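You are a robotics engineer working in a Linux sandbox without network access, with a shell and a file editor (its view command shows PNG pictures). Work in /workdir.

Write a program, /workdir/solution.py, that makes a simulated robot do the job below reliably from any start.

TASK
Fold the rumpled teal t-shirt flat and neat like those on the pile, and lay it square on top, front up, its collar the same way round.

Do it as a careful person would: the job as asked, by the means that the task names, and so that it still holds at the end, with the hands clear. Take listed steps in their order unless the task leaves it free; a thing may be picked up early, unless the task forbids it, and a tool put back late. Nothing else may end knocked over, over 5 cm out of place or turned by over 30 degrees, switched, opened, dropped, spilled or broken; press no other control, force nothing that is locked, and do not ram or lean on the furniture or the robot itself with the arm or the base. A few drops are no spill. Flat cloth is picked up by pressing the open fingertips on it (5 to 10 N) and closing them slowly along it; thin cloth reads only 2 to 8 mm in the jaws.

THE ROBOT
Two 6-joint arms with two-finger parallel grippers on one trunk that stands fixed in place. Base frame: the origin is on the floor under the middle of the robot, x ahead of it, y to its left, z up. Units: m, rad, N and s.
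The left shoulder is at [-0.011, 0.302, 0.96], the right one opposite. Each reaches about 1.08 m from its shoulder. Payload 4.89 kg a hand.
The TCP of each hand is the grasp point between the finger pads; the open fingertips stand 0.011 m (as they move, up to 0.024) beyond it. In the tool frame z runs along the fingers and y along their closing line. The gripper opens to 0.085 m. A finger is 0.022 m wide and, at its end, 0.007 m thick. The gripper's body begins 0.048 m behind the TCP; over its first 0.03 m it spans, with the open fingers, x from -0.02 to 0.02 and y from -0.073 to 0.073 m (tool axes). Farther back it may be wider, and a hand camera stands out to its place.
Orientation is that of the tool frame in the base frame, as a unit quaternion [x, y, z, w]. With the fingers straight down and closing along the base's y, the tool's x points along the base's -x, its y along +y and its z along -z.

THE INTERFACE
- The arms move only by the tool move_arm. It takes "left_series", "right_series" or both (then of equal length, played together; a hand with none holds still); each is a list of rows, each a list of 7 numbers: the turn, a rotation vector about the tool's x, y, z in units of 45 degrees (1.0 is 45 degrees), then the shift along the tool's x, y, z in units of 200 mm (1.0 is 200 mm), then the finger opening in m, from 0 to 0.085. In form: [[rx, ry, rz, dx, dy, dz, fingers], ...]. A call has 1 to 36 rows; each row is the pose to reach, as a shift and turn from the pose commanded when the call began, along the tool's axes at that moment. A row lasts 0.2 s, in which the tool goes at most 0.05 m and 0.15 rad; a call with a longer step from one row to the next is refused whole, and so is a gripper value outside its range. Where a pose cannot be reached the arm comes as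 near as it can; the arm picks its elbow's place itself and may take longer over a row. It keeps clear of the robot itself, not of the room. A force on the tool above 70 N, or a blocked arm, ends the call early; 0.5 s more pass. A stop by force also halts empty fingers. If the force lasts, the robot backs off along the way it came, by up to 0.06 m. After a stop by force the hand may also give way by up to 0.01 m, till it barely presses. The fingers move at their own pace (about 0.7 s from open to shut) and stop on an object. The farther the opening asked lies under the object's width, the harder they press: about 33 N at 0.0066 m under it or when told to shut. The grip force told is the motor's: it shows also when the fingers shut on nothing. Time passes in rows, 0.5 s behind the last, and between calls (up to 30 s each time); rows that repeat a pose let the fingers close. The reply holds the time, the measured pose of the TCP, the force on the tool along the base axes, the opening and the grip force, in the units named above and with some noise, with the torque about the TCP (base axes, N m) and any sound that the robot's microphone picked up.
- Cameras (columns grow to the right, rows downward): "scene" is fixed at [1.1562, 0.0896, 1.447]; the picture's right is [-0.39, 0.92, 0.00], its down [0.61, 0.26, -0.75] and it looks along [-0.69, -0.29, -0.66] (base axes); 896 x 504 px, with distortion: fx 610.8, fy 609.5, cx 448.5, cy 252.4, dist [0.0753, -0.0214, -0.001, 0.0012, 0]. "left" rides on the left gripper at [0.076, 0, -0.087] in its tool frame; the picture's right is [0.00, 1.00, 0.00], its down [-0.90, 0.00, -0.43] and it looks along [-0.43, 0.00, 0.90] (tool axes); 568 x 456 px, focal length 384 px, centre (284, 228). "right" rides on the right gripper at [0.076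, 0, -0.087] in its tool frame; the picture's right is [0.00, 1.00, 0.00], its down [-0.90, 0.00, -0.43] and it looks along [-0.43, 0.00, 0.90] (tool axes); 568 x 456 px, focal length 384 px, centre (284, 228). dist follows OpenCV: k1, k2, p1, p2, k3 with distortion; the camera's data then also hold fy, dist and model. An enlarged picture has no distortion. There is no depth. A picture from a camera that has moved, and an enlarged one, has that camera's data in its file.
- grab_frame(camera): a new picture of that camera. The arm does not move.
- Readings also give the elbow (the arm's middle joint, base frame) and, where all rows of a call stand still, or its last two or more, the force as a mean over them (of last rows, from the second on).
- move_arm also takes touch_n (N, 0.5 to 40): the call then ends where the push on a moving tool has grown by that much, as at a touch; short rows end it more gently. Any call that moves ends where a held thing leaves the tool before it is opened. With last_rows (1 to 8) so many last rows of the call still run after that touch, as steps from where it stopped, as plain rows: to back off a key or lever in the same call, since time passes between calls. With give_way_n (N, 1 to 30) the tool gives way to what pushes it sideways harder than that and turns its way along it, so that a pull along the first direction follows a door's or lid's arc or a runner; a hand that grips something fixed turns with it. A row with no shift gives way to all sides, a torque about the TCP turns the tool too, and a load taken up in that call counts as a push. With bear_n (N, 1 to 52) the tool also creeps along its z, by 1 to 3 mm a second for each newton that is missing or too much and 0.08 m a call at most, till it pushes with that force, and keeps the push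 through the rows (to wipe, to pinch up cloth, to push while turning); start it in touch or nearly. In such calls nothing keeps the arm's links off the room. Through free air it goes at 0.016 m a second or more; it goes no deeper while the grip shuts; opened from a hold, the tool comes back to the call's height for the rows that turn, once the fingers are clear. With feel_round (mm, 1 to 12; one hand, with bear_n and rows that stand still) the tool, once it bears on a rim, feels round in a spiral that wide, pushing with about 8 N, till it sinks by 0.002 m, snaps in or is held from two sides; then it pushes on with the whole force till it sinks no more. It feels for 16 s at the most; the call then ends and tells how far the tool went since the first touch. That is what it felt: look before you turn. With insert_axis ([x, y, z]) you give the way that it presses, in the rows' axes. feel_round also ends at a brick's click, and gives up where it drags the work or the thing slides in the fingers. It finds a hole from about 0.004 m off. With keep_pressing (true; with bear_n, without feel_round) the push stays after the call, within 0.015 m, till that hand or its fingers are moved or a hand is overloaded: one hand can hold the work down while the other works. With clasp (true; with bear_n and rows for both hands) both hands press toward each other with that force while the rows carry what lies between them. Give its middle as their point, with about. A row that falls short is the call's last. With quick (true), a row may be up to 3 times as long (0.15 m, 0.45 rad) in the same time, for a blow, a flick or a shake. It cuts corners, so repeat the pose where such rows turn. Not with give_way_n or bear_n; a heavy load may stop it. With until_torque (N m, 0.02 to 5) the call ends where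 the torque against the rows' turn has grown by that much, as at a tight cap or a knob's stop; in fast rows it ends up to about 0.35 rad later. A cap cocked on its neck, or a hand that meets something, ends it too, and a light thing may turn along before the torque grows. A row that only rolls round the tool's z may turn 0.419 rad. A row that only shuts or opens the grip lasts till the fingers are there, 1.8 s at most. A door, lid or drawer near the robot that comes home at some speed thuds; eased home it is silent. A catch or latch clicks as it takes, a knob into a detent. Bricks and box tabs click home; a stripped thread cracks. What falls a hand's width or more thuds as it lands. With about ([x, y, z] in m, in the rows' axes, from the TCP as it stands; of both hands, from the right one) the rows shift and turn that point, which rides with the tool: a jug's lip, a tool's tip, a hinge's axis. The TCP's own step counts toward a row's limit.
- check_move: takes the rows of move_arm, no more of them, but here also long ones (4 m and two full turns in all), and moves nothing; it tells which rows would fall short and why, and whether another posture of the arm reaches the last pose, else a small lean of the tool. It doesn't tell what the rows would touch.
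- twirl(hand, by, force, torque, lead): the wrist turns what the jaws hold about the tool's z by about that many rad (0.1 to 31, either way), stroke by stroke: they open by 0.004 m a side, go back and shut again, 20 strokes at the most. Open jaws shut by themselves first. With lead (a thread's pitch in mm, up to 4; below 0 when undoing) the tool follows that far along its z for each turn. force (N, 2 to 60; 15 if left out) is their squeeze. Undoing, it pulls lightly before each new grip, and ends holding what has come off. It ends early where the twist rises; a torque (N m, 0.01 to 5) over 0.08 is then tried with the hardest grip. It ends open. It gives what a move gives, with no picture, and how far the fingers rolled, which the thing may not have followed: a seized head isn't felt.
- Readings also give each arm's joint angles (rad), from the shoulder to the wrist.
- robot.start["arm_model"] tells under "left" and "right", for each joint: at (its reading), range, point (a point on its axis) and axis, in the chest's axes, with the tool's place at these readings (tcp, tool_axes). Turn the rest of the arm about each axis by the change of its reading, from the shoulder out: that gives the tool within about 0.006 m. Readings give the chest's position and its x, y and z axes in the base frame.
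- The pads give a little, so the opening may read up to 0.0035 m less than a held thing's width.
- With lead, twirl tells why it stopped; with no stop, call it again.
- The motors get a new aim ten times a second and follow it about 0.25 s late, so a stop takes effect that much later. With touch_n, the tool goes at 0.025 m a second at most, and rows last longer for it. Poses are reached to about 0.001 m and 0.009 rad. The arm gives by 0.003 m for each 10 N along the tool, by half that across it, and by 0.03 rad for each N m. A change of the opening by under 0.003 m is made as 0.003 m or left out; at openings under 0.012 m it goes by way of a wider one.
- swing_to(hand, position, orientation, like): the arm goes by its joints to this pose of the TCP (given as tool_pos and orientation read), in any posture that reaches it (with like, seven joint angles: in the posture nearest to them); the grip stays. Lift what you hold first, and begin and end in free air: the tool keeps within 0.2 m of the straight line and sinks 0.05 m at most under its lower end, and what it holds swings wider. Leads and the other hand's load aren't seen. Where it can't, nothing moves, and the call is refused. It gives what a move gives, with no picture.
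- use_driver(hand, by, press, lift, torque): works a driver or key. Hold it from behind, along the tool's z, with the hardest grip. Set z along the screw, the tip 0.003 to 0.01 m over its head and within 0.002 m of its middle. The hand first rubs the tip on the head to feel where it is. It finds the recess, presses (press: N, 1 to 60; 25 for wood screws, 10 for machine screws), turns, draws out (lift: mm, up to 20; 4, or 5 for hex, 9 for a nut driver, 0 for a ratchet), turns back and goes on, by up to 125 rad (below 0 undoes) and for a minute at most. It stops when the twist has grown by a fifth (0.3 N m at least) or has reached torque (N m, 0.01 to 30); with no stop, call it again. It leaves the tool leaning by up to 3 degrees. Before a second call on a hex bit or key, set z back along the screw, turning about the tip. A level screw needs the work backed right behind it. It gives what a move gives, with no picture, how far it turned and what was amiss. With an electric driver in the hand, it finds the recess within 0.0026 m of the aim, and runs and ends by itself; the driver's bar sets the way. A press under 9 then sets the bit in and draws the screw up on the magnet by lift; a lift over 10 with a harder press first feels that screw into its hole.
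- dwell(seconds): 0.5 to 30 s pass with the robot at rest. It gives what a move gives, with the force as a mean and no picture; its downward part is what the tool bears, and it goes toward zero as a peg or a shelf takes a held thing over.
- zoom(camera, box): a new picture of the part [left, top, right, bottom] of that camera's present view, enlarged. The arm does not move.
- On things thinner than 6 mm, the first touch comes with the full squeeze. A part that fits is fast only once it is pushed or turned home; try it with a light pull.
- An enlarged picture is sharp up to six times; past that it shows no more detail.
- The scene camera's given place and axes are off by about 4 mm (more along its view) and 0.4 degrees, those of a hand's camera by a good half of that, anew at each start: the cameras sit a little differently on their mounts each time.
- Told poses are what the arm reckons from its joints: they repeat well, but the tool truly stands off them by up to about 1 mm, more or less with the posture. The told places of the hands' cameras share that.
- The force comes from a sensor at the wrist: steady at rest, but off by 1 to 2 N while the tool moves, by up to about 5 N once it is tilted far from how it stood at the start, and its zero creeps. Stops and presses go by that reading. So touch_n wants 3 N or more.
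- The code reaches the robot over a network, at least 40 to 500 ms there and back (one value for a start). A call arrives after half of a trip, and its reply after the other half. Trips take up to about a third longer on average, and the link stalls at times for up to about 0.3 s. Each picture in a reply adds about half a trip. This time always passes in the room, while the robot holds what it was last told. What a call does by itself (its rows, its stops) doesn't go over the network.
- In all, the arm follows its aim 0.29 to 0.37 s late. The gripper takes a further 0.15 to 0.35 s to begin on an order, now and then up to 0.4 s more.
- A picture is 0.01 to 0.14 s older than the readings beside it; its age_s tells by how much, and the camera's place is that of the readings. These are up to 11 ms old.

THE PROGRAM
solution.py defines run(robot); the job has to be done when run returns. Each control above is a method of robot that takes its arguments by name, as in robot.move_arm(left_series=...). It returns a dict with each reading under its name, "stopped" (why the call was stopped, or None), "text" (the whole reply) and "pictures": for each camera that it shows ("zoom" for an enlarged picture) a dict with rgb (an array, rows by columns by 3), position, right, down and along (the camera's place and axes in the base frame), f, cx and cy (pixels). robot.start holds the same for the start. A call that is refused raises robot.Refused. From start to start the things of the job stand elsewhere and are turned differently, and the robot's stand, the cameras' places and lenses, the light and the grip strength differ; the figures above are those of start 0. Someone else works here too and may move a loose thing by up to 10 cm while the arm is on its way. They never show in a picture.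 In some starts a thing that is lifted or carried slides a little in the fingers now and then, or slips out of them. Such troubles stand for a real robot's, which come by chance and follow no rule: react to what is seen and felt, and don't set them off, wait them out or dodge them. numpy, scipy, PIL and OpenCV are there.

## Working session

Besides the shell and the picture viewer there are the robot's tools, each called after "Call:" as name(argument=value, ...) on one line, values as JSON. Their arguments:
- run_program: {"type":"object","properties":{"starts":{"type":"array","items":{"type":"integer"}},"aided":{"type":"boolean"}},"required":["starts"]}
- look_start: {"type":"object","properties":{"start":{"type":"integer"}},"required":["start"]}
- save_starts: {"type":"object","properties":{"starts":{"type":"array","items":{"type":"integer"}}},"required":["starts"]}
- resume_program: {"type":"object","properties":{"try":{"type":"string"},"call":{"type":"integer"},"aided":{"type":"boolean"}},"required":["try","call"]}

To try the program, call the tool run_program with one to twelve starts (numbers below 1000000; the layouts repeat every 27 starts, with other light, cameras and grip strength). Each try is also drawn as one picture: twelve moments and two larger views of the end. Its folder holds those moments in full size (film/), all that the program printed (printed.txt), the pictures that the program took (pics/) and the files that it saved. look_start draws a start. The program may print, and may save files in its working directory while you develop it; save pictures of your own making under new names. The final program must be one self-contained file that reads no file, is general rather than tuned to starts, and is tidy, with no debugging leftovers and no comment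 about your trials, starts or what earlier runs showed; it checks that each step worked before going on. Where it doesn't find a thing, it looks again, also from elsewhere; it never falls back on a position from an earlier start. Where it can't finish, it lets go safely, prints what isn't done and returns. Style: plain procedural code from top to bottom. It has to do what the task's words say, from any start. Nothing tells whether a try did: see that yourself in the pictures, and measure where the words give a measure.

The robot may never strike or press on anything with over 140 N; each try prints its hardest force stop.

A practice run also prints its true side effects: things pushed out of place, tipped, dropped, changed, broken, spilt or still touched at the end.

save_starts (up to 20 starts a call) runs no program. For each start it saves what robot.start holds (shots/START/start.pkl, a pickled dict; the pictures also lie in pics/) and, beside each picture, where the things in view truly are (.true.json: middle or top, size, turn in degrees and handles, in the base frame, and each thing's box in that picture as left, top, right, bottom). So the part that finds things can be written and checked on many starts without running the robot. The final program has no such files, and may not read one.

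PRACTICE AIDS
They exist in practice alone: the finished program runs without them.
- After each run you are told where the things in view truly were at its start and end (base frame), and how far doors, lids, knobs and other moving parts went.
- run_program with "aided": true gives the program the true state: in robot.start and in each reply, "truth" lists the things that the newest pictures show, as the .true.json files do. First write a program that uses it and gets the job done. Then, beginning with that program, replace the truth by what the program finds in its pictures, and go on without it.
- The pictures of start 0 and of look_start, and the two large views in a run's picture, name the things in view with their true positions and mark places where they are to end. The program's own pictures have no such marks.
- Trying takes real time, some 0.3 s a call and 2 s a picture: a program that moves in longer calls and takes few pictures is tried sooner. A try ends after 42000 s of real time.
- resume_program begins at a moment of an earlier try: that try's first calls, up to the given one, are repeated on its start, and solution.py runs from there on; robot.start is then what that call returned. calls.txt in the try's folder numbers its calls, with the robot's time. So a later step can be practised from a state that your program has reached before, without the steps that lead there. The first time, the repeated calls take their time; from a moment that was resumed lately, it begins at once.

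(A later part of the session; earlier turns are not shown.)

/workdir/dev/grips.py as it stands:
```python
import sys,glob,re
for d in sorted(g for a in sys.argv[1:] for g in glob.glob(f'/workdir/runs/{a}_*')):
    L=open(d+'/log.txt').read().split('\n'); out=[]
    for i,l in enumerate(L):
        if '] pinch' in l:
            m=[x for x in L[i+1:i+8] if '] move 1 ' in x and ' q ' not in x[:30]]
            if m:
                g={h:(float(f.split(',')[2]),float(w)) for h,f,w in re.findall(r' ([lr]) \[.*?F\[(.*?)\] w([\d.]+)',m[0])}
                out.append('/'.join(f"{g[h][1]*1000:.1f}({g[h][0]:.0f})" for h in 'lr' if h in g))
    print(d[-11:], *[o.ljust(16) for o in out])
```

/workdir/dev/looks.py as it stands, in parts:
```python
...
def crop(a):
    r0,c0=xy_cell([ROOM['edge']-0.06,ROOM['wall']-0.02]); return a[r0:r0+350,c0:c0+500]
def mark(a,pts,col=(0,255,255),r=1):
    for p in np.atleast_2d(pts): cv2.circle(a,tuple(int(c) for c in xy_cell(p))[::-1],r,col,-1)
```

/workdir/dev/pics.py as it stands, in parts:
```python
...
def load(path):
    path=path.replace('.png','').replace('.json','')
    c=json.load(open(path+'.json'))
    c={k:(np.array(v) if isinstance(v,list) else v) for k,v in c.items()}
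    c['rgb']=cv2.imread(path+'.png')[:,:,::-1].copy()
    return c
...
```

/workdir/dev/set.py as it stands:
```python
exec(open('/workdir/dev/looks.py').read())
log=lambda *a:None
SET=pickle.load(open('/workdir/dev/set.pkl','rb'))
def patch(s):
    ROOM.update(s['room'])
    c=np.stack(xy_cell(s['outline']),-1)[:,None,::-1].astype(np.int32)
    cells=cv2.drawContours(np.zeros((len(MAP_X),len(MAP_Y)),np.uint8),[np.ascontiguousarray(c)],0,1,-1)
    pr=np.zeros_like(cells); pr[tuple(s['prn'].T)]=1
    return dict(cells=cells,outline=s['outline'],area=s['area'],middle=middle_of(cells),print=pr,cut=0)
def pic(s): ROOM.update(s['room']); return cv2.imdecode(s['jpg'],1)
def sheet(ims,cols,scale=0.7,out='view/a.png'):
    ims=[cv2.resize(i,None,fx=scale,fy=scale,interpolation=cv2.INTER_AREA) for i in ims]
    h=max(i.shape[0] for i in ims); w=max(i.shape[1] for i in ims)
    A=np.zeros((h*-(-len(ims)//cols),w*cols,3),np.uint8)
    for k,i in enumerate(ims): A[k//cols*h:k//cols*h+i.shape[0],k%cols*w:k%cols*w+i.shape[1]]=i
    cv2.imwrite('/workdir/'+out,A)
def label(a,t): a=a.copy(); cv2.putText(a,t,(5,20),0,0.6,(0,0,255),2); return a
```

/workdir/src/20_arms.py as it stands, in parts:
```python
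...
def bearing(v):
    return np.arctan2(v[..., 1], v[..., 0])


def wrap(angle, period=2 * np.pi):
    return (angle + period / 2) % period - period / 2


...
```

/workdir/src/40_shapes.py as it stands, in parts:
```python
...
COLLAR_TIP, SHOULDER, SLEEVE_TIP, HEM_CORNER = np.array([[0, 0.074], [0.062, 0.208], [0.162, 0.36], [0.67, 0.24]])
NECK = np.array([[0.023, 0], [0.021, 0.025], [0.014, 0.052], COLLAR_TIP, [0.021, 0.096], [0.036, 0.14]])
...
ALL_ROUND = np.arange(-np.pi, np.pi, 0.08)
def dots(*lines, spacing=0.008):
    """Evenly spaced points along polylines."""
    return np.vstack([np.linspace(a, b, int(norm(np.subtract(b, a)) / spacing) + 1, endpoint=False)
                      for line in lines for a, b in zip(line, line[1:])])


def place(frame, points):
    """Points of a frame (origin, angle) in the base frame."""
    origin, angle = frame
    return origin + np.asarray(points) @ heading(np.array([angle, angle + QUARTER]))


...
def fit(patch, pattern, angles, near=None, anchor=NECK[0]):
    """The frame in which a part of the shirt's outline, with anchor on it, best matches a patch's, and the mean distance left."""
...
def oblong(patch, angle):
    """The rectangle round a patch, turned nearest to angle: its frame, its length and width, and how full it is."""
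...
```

View /workdir/view/a.png

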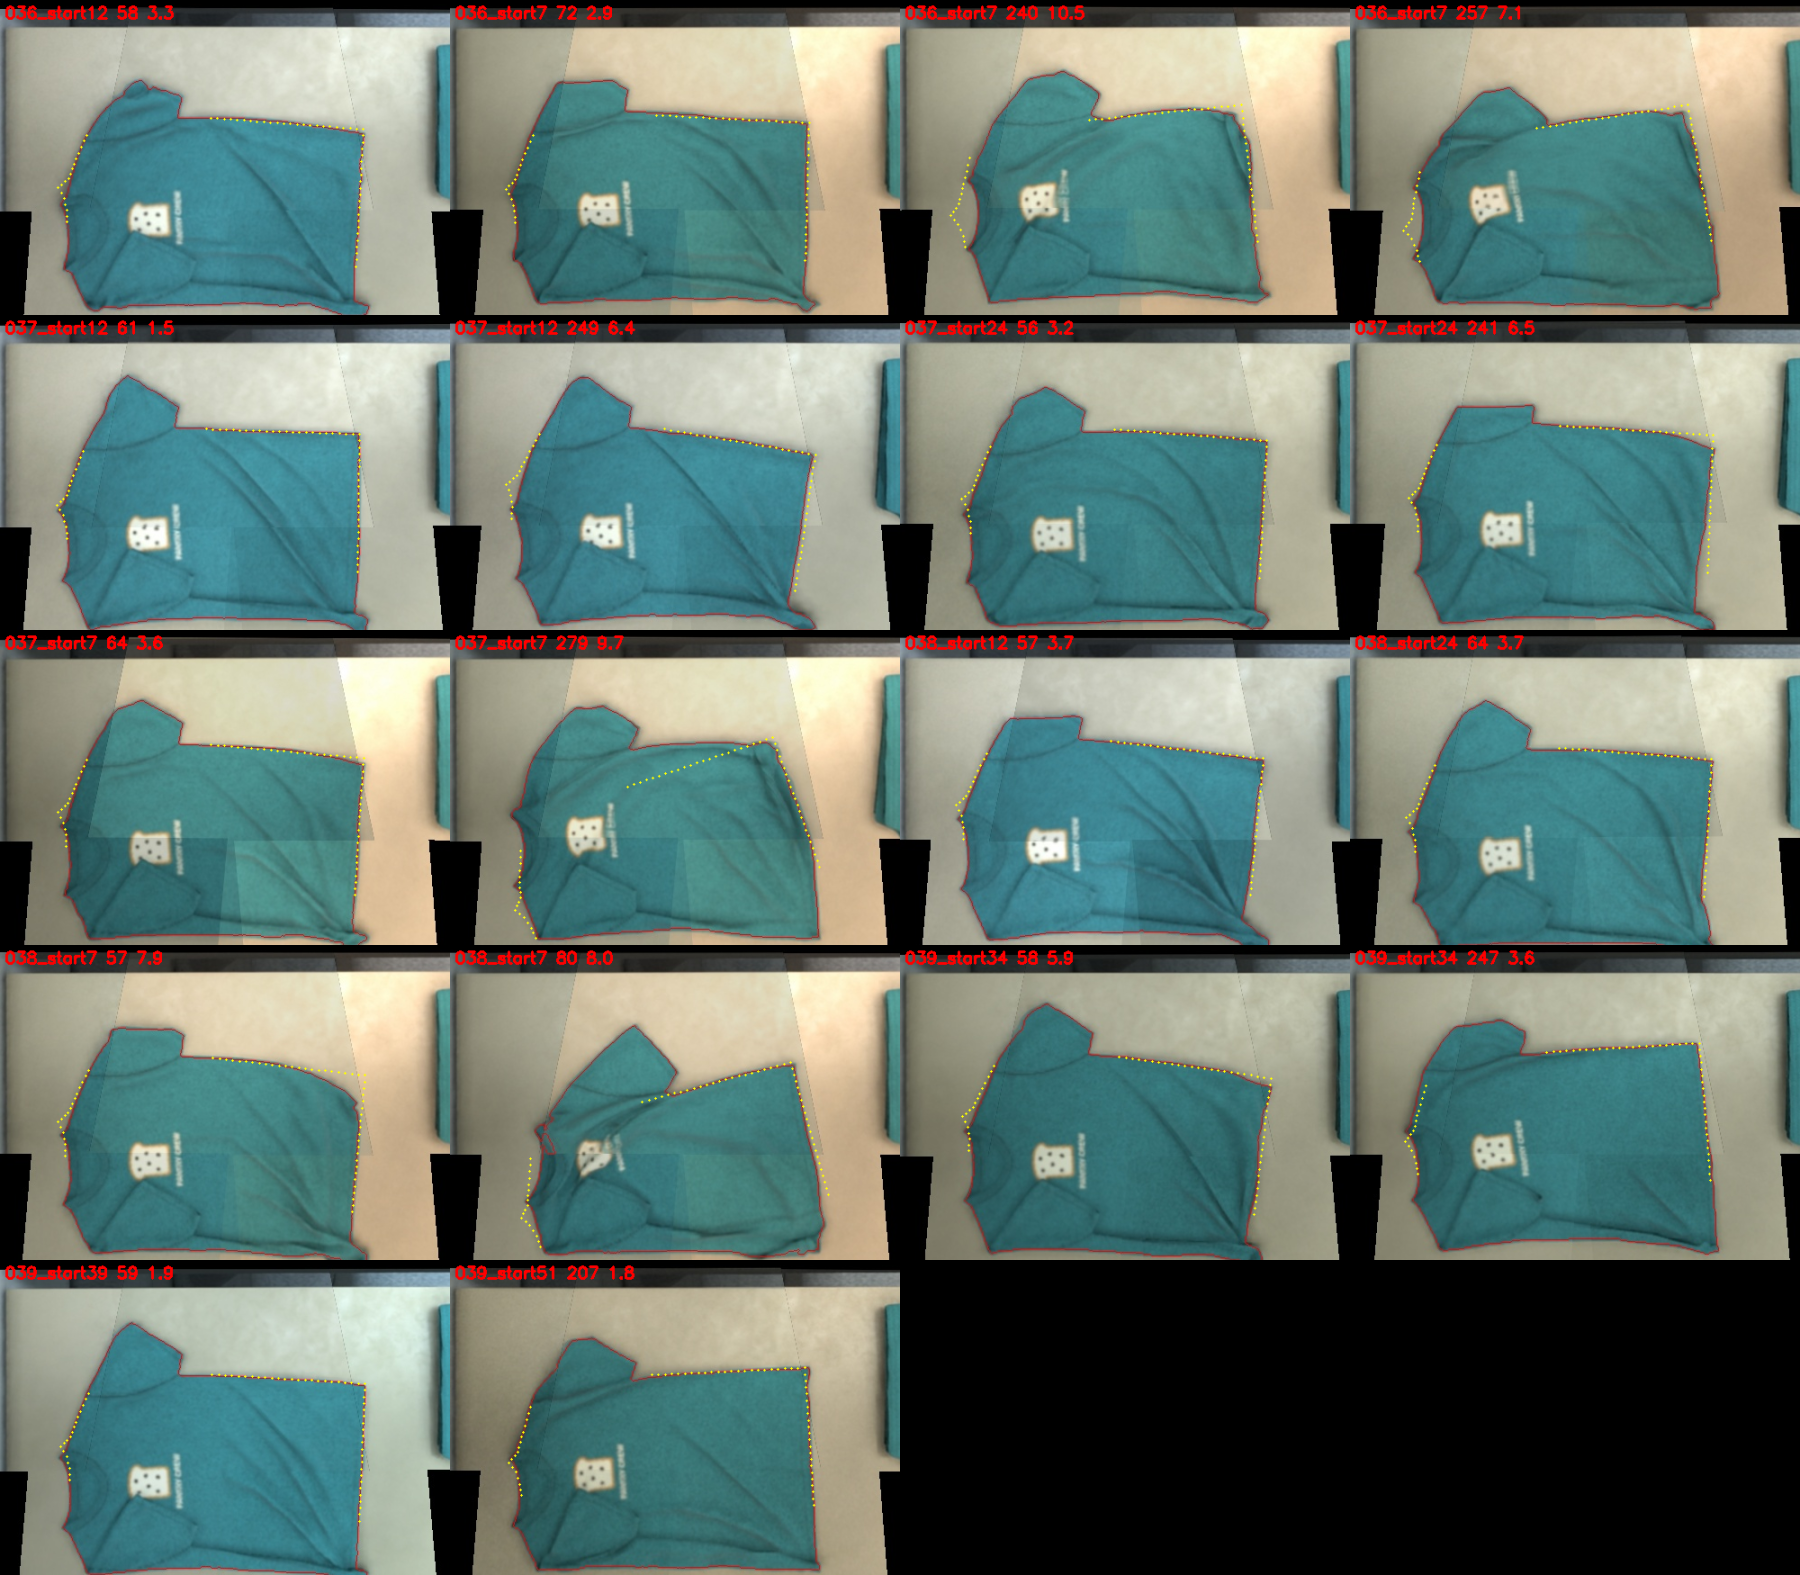

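```bash
cd /workdir && python3 dev/grips.py 039 | cut -c1-220; python3 dev/grips.py 038 | cut -c1-220; dev/lg 039_start34 56 110 260 | cut -c1-260
```

```text
039_start31 2.9(7)/0.0(10)   49.6(0)          3.6(2)/4.0(8)    5.5(6)/4.0(10)   2.9(7)/3.6(7)    4.0(8)/4.0(6)    9.7(11)/6.8(11) 
039_start34 2.8(11)/2.8(9)   2.8(5)/3.8(11)   20.6(10)/4.6(10) 3.2(6)           3.2(8)           3.8(8)           3.2(7)           5.9(11)          3.2(6)           3.5(8)           4.6(9)           3.5(4)           3.8(
039_start35 2.2(7)/3.0(7)    3.7(4)/4.8(8)    5.6(8)/4.4(7)    3.7(7)/3.3(8)    4.4(8)/4.4(9)    7.8(9)/8.1(10)  
039_start36 2.4(9)/2.8(8)    3.6(7)/5.2(8)    4.4(8)/4.4(9)    3.2(7)/4.4(7)    5.6(7)/7.6(7)    10.0(15)/6.4(10)
039_start37 2.0(8)/0.0(8)    50.4(0)          3.6(6)/3.6(7)    4.5(7)/4.5(8)    3.6(6)/3.9(6)    3.1(8)/3.9(6)    8.1(11)/7.6(10) 
039_start39 1.9(9)/0.0(10)   50.3(0)          3.3(2)/4.1(10)   3.3(10)/4.1(8)   3.0(9)/4.1(8)    3.0(8)/3.3(10)   8.5(14)/5.9(12)  7.0(10)          4.4(12)          5.2(12)          3.0(11)          2.2(10)          4.1(
039_start45 2.4(6)/0.0(9)    49.6(0)          2.7(8)/4.1(5)    4.4(8)/4.1(7)    3.7(6)/4.1(7)    6.1(9)/6.8(7)    7.5(11)/6.5(11) 
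039_start49 2.5(8)/3.2(8)    2.9(5)/4.7(7)    4.4(7)/5.1(8)    2.5(6)/4.4(7)    3.2(6)/4.7(7)    8.7(12)/8.4(11) 
039_start50 1.9(8)/0.0(9)    50.5(-0)         3.1(4)/3.1(7)    3.1(8)/4.0(9)    4.0(6)/3.7(6)    3.7(9)/4.0(6)    8.1(12)/5.6(9)  
039_start51 2.4(8)/4.0(6)    3.2(9)           4.3(7)           4.3(12)          4.0(10)          2.9(11)          7.6(14)          3.2(9)           6.0(12)          3.2(10)          3.2(9)           3.2(7)           3.6(
039_start56 2.5(8)/0.8(10)   50.4(1)          3.9(6)/3.6(8)    3.9(7)/5.3(12)   3.1(8)/3.6(8)    3.1(9)/6.7(7)    5.9(13)/6.4(12) 
039_start61 2.3(9)/3.4(12)   2.7(4)           4.2(6)           4.6(6)           3.4(7)           3.0(8)           3.4(9)           4.6(9)           3.0(7)           3.4(8)           6.8(13)          3.0(6)           4.2(
038_start11 2.0(6)/2.0(8)    3.5(5)/4.4(8)    4.4(7)/4.8(11)   4.0(9)/4.0(8)    4.4(8)/4.0(8)    7.9(11)/6.8(10) 
038_start12 2.1(7)/2.8(12)   3.2(6)/4.4(10)   5.5(8)/5.5(15)   3.7(8)/3.7(6)    5.5(9)/4.8(8)    9.2(13)/6.0(11) 
038_start15 2.0(7)/2.7(9)    3.5(5)/3.5(9)    3.9(9)/3.9(9)    3.5(9)/3.1(9)    2.7(9)/3.5(7)    49.9(0)          6.6(15)/7.4(9)  
038_start16 2.3(7)/4.3(9)    4.1(6)/4.1(8)    3.5(8)/4.3(9)    3.2(7)/4.9(8)    6.4(10)/5.2(7)   8.7(14)/6.1(10) 
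038_start17 1.6(6)/1.6(10)   3.6(4)/3.9(8)    3.6(8)/3.6(11)   3.1(6)/3.1(9)    3.6(9)/3.6(7)    8.1(13)/6.0(11) 
038_start19 2.1(9)/2.8(14)   3.9(5)/3.7(8)    3.9(9)/4.4(10)   3.2(9)/6.0(8)    3.7(9)/3.7(7)    7.1(12)/5.5(9)  
038_start20 2.5(8)/6.5(12)   4.3(5)/4.7(10)   3.7(8)/4.3(6)    4.0(7)/5.3(10)   5.3(8)/4.3(8)    8.4(13)/7.7(9)  
038_start24 50.5(-0)/50.5(0) 1.9(6)/4.9(10)   4.3(6)/3.5(4)    4.1(10)/4.1(8)   3.2(10)/4.9(9)   3.2(10)/3.2(7)   7.6(11)/6.7(10) 
038_start25 2.0(6)/3.1(9)    4.5(4)/3.1(9)    3.9(8)/3.1(8)    3.1(10)/2.8(10)  3.1(10)/3.9(7)   8.1(15)/6.4(10) 
038_start26 2.5(8)/3.9(13)   3.1(7)/4.5(6)    5.3(10)/4.8(11)  3.6(11)/3.9(9)   6.4(8)/4.5(10)   6.7(14)/8.1(13) 
/038_start5 2.4(6)/2.7(10)   2.7(6)/3.9(8)    6.0(8)/4.8(9)    3.6(7)/8.7(8)    4.5(8)/3.9(7)    8.4(14)/5.1(8)  
/038_start7 2.0(9)/5.3(10)   3.6(5)/4.5(8)    3.9(9)/10.1(9)   5.3(10)/3.9(8)   4.5(10)/3.1(8)   3.9(6)/3.9(9)    2.8(5)           4.5(11)          3.9(7)           4.5(8)/3.6(5)    3.1(6)/5.3(7)    3.9(12)/3.9(4)  
60.2] move 20 l [.77 .221 .755] ln[. .] off[0 0 1]0 F[-.6, .1, 2.7] w.0024 r [.768 -.487 .753] ln[-.01 -.38] off[-1 2 -1]6 F[-.6, -.7, 1.4] w.0018 
62.0] move 1 l [.77 .222 .754] ln[. .] off[0 1 0]0 F[.0, .3, .6] w.0357 r [.769 -.487 .752] ln[-.01 -.38] off[-1 2 -2]6 F[.2, -.4, .9] w.0357 
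62.0] === stage 0 False
64.7] move 8 q l [.394 .113 1.299] ln[-.17 -.] off[2 -1 0]3 F[.2, -.3, .4] w.0851 r [.392 -.322 1.299] ln[-.17 .] off[0 0 -1]6 F[.3, .5, .0] w.0847 
64.7] truth right [[.763, .227, .771], [.453, -.066, .762], [.723, -.504, .754], [.314, .03, .741]] [.404, -.325, .742] .67 .78
64.7] look .228 cut .0 2 print 0
64.7] collar 1 [.395 -.339] .59 .0026
64.7] collar -1 [.332 -.197] .27 .0039
64.7] side 1 .679 [.651 .267]
64.7] pinch [.778 .23 -2.45 -2.354] [.341 -.132 .692 .692] .0
69.8] move 13 q r [.341 -.129 .743] ln[-. .] off[0 2 1]4 F[-.3, .5, 1.6] w.0399 l [.778 .23 .745] ln[.17 .17] off[0 0 1]3 F[-.1, .0, 2.0] w.0399 
72.0] move 1 r [.341 -.129 .744] ln[.01 .01] off[0 2 3]10 F[-.2, -.4, 10.7] w.0038 l [.778 .23 .746] ln[.17 .17] off[0 0 3]1 F[-.4, .9, 5.3] w.0028 
76.2] move 16 q l [.24 .189 1.331] ln[-.02 .03] off[0 -1 0]3 F[.2, -1.2, -.6] w.0028 r [.239 -.398 1.33] ln[-.47 .01] off[-1 0 0]6 F[-.4, 2.4, -1.5] w.0038 
81.5] move 21 l [.798 .19 .754] ln[.05 -.] off[1 0 0]5 F[-.6, -1.4, .1] w.0028 r [.796 -.396 .753] ln[.03 -.02] off[-1 2 -1]10 F[-.5, 1.0, .5] w.0038 
83.3] move 1 l [.798 .19 .754] ln[.05 .01] off[0 0 0]6 F[-.4, .2, .0] w.0347 r [.796 -.396 .754] ln[.04 -.02] off[-1 2 -1]7 F[.4, .0, .3] w.0347 
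83.3] === stage 0 False
86.0] move 8 q l [.393 .113 1.3] ln[-.17 -.] off[1 -1 0]3 F[.2, .1, .4] w.0847 r [.392 -.323 1.3] ln[-.17 .01] off[0 -1 0]7 F[-.2, .5, -.5] w.0851 
86.0] truth right [[.823, .175, .786], [.46, .205, .742], [.281, -.313, .741], [.666, -.319, .75]] [.625, -.457, .742] .81 .789
86.0] look .281 cut .0 2 print 89
86.0] near half 1.5 .0066 .0013 1.0
86.0] side 1 .685 [.67 .216]
86.0] pinch [.54 .168 -1.655 -1.655] [.49 -.419 1.486 1.486] .0
90.4] move 10 q r [.49 -.417 .742] ln[-. -.05] off[0 2 -1]8 F[.2, -.2, 1.4] w.05 l [.54 .168 .743] ln[-.01 .] off[0 -1 0]7 F[.5, .1, 1.3] w.05 
92.6] move 1 r [.49 -.417 .744] ln[-. -.06] off[0 2 3]3 F[-.4, -1.0, 9.6] w.0046 l [.54 .168 .745] ln[-. .] off[0 -1 4]5 F[-1.3, -.1, 9.7] w.0206 
94.4] move 1 r [.49 -.417 .744] ln[-. -.06] off[0 2 3]3 F[-1.9, -.3, 12.2] w.0038 l [.54 .168 .745] ln[-. -.01] off[0 -1 4]6 F[-.1, .5, 6.7] w.0028 
97.8] move 12 q l [.241 .182 1.271] ln[-.02 .01] off[1 -2 1]4 F[.1, -.6, -.7] w.0028 r [.239 -.416 1.269] ln[-.47 -.01] off[-1 0 -1]8 F[.0, .8, -1.2] w.0038 
103.2] move 21 l [.79 .184 .754] ln[.03 .] off[0 0 0]4 F[-1.1, -.2, .6] w.0028 r [.788 -.414 .753] ln[.03 -.1] off[-2 2 -1]8 F[-.2, .4, 1.3] w.0038 
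105.0] move 1 l [.79 .184 .754] ln[.03 .] off[0 0 0]3 F[.0, -.1, .5] w.0347 r [.789 -.414 .753] ln[.03 -.1] off[-1 2 -1]8 F[-.1, .6, .7] w.0347 
105.0] === stage 1 False
108.4] move 8 q l [.393 .112 1.3] ln[-.17 -.] off[1 -2 0]3 F[-.1, -.2, .9] w.0851 r [.392 -.323 1.301] ln[-.17 .01] off[0 -1 1]7 F[-.1, .5, .1] w.0847 
108.4] truth right [[.436, .155, .742], [.689, .187, .745], [.583, -.334, .751], [.35, -.304, .741]] [.677, -.453, .742] .75 .77
108.4] look .256 cut .0 2 print 0
108.4] near half 1.96 .0064 .0054 .95
108.4] near half 1.96 .0064 .0054 .95
108.4] collar 1 [.686 -.469] 1.59 .0012
108.4] collar -1 [.557 .198] -1.44 .0044
108.4] side 1 .628 [.575 .326]
108.4] collar 1 [.686 -.469] 1.59 .0012
108.4] collar -1 [.557 .198] -1.44 .0044
108.4] hem 2.0 .0041
```

```bash
cd /workdir && cat > /tmp/t.py <<'EOF'
exec(open('/workdir/dev/set.py').read())
ims=[]
for k,s in enumerate(SET):
    if s['run'] not in ('039_start34','039_start39','039_start51','039_start61','038_start7') or s['n']<70 or s['area']<0.07: continue
    p=patch(s); a=pic(s)
    if oblong(p,0)[2]>0.85: continue
    if s['truth'] is not None:
        mark(a,s['truth'][0][:2,:2],(0,255,255),6); mark(a,s['truth'][0][2:,:2],(255,0,255),6); mark(a,s['truth'][1][:2],(255,0,0),6)
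    ims.append(label(crop(a),f"{k} {s['run'][4:]} {s['n']}"))
print(len(ims)); sheet(ims,7,0.55)
EOF
python3 /tmp/t.py
```

```text
65
```

View /workdir/view/a.png

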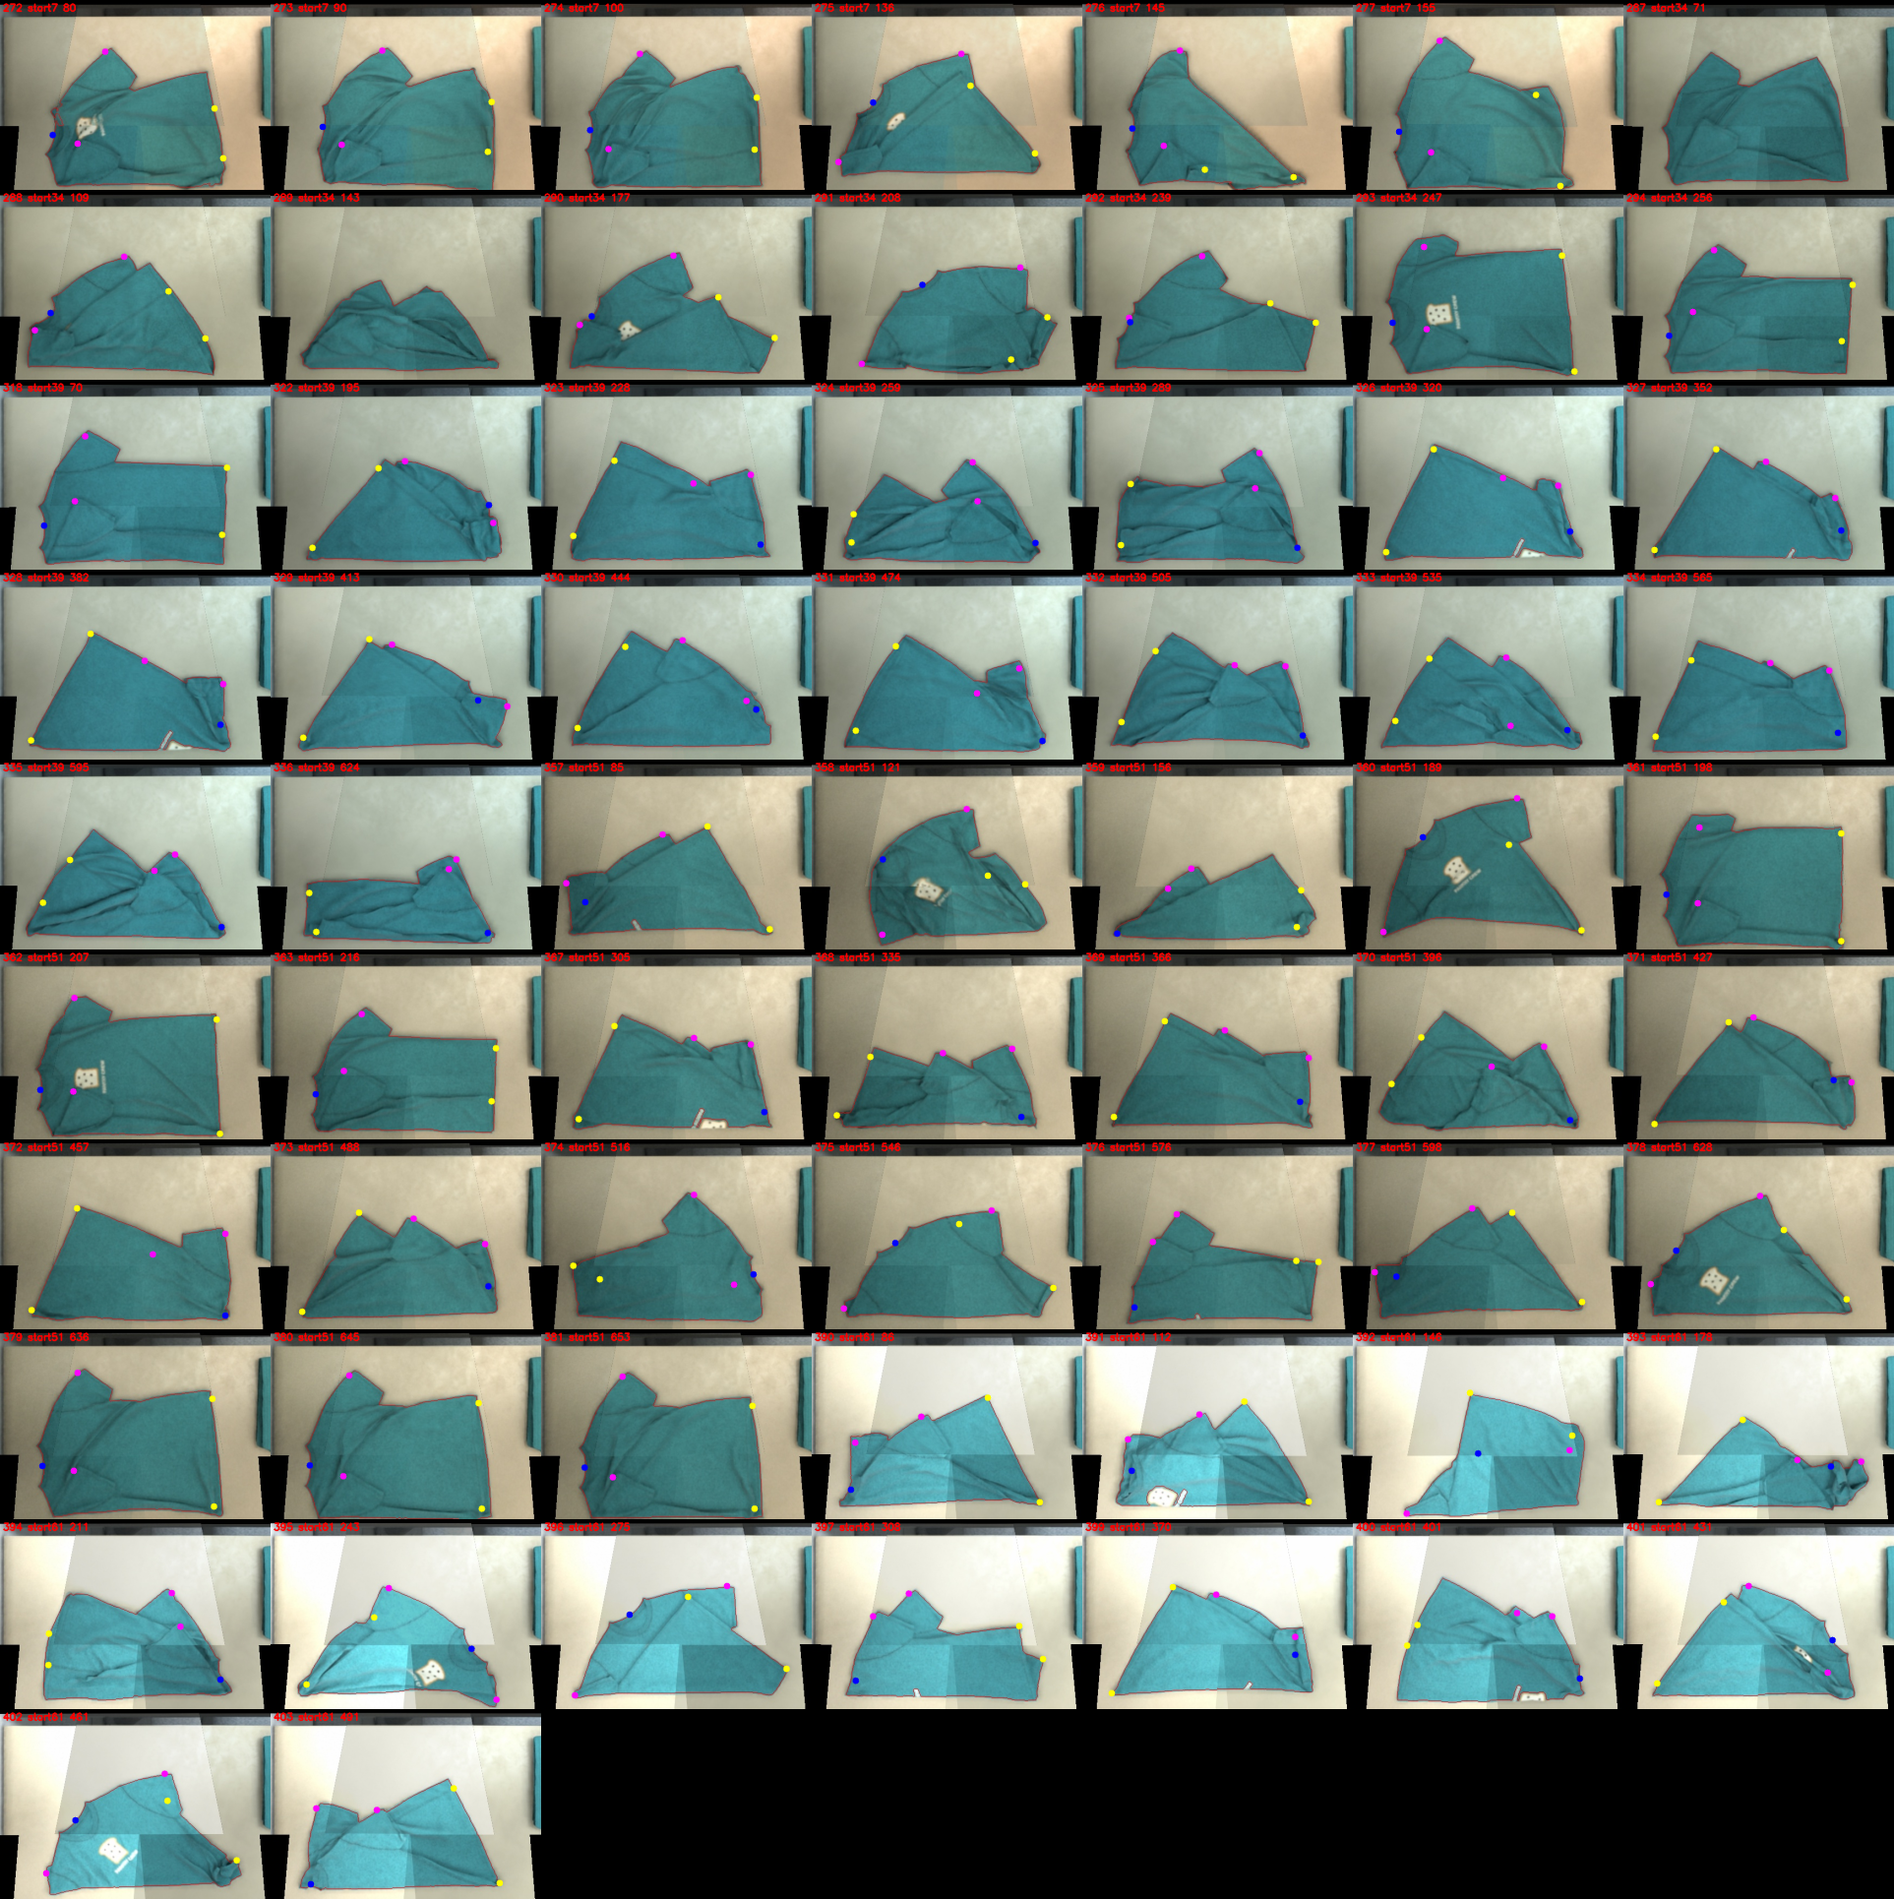

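```bash
cd /workdir && cat > /tmp/t.py <<'EOF'
exec(open('/workdir/dev/set.py').read())
idx=[k for k,s in enumerate(SET) if s['truth'] is not None and s['area']>0.07 and (s['n']>200 or s['run'] in ('039_start34','039_start39','039_start51','039_start61','038_start7','036_start24','036_start22') and s['n']>60)]
P={k:patch(SET[k]) for k in idx}; idx=[k for k in idx if oblong(P[k],0)[2]<0.85]
print(len(idx))
LOW=np.array([0.292,0.295]); PIT=np.array([0.28,0.25])
pats={'full':dots([NECK[-1],SHOULDER,SLEEVE_TIP,LOW,PIT]),'nopit':dots([NECK[-1],SHOULDER,SLEEVE_TIP,LOW]),'half':dots([NECK[-2],SHOULDER,SLEEVE_TIP,(SLEEVE_TIP+LOW)/2]),'short':dots([SHOULDER,SLEEVE_TIP,LOW,PIT]),'short2':dots([(SHOULDER+SLEEVE_TIP)/2,SLEEVE_TIP,LOW,PIT])}
for name,pat in pats.items():
    hit=[]
    for k in idx:
        best=min(((fit(P[k],pat*[1,sd],ALL_ROUND,anchor=SLEEVE_TIP*[1,sd]),sd) for sd in (1,-1)),key=lambda t:t[0][1])
        tip=place(best[0][0],SLEEVE_TIP*[1,best[1]])
        hit.append(norm(SET[k]['truth'][0][2:,:2]-tip,axis=1).min()<0.045)
    print(name,np.mean(hit))
pickle.dump(idx,open('/tmp/idx.pkl','wb'))
EOF
python3 /tmp/t.py
```

```text
90
full 0.36666666666666664
nopit 0.36666666666666664
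half 0.5
short 0.3888888888888889
short2 0.5222222222222223
```

```bash
cd /workdir && cat > /tmp/t.py <<'EOF'
exec(open('/workdir/dev/set.py').read())
idx=pickle.load(open('/tmp/idx.pkl','rb'))
P={k:patch(SET[k]) for k in idx}
def corners(p,eps):
    c=cv2.approxPolyDP(p['outline'].astype(np.float32),eps,True)[:,0]
    a,b=c-np.roll(c,1,0),np.roll(c,-1,0)-c
    return c,wrap(bearing(b)-bearing(a)),norm(a,axis=1),norm(b,axis=1)
for eps in 0.008,0.012,0.018:
    F=[]
    for k in idx:
        c,t,la,lb=corners(P[k],eps)
        far=P[k]['outline'][:,0].max()-c[:,0]
        good=norm(SET[k]['truth'][0][None,2:,:2]-c[:,None],axis=2).min(1)<0.045
        hem=norm(SET[k]['truth'][0][None,:2,:2]-c[:,None],axis=2).min(1)<0.045
        F.append((c,t,np.maximum(la,lb),np.minimum(la,lb),far,good,hem))
    print(eps,'avail',np.mean([(f[5]&(f[1]>0.6)).any() for f in F]))
    res=[]
    for tmin in 0.6,0.9,1.1,1.3:
      for fmin in 0.08,0.15,0.2:
        for L in 0.2,0.24,0.28,0.32:
          for mode in 0,1,2:
            h=[]
            for c,t,lo,sh,far,good,hem in F:
                ok=(t>tmin)&(far>fmin)
                sc=[far-0.3*(lo>L), -abs(lo-L+0.08), t*0.3+far-0.5*(lo>L)][mode]
                h.append(good[np.argmax(sc+10*ok)])
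            res.append((np.mean(h).round(2),tmin,fmin,L,mode))
    print(sorted(res)[::-1][:6])
EOF
python3 /tmp/t.py
```

```text
0.008 avail 0.9777777777777777
[(0.82, 0.6, 0.15, 0.2, 0), (0.82, 0.6, 0.08, 0.2, 0), (0.81, 0.6, 0.2, 0.2, 0), (0.79, 0.6, 0.15, 0.24, 0), (0.79, 0.6, 0.08, 0.24, 0), (0.78, 0.6, 0.2, 0.24, 0)]
0.012 avail 0.9777777777777777
[(0.78, 0.6, 0.15, 0.2, 0), (0.78, 0.6, 0.08, 0.2, 0), (0.77, 0.6, 0.15, 0.2, 2), (0.77, 0.6, 0.08, 0.2, 2), (0.76, 0.9, 0.15, 0.2, 2), (0.76, 0.9, 0.15, 0.2, 0)]
0.018 avail 0.9666666666666667
[(0.61, 1.1, 0.15, 0.32, 0), (0.61, 1.1, 0.08, 0.32, 0), (0.61, 0.9, 0.15, 0.32, 0), (0.61, 0.9, 0.08, 0.32, 0), (0.61, 0.6, 0.15, 0.32, 0), (0.61, 0.6, 0.08, 0.32, 0)]
```

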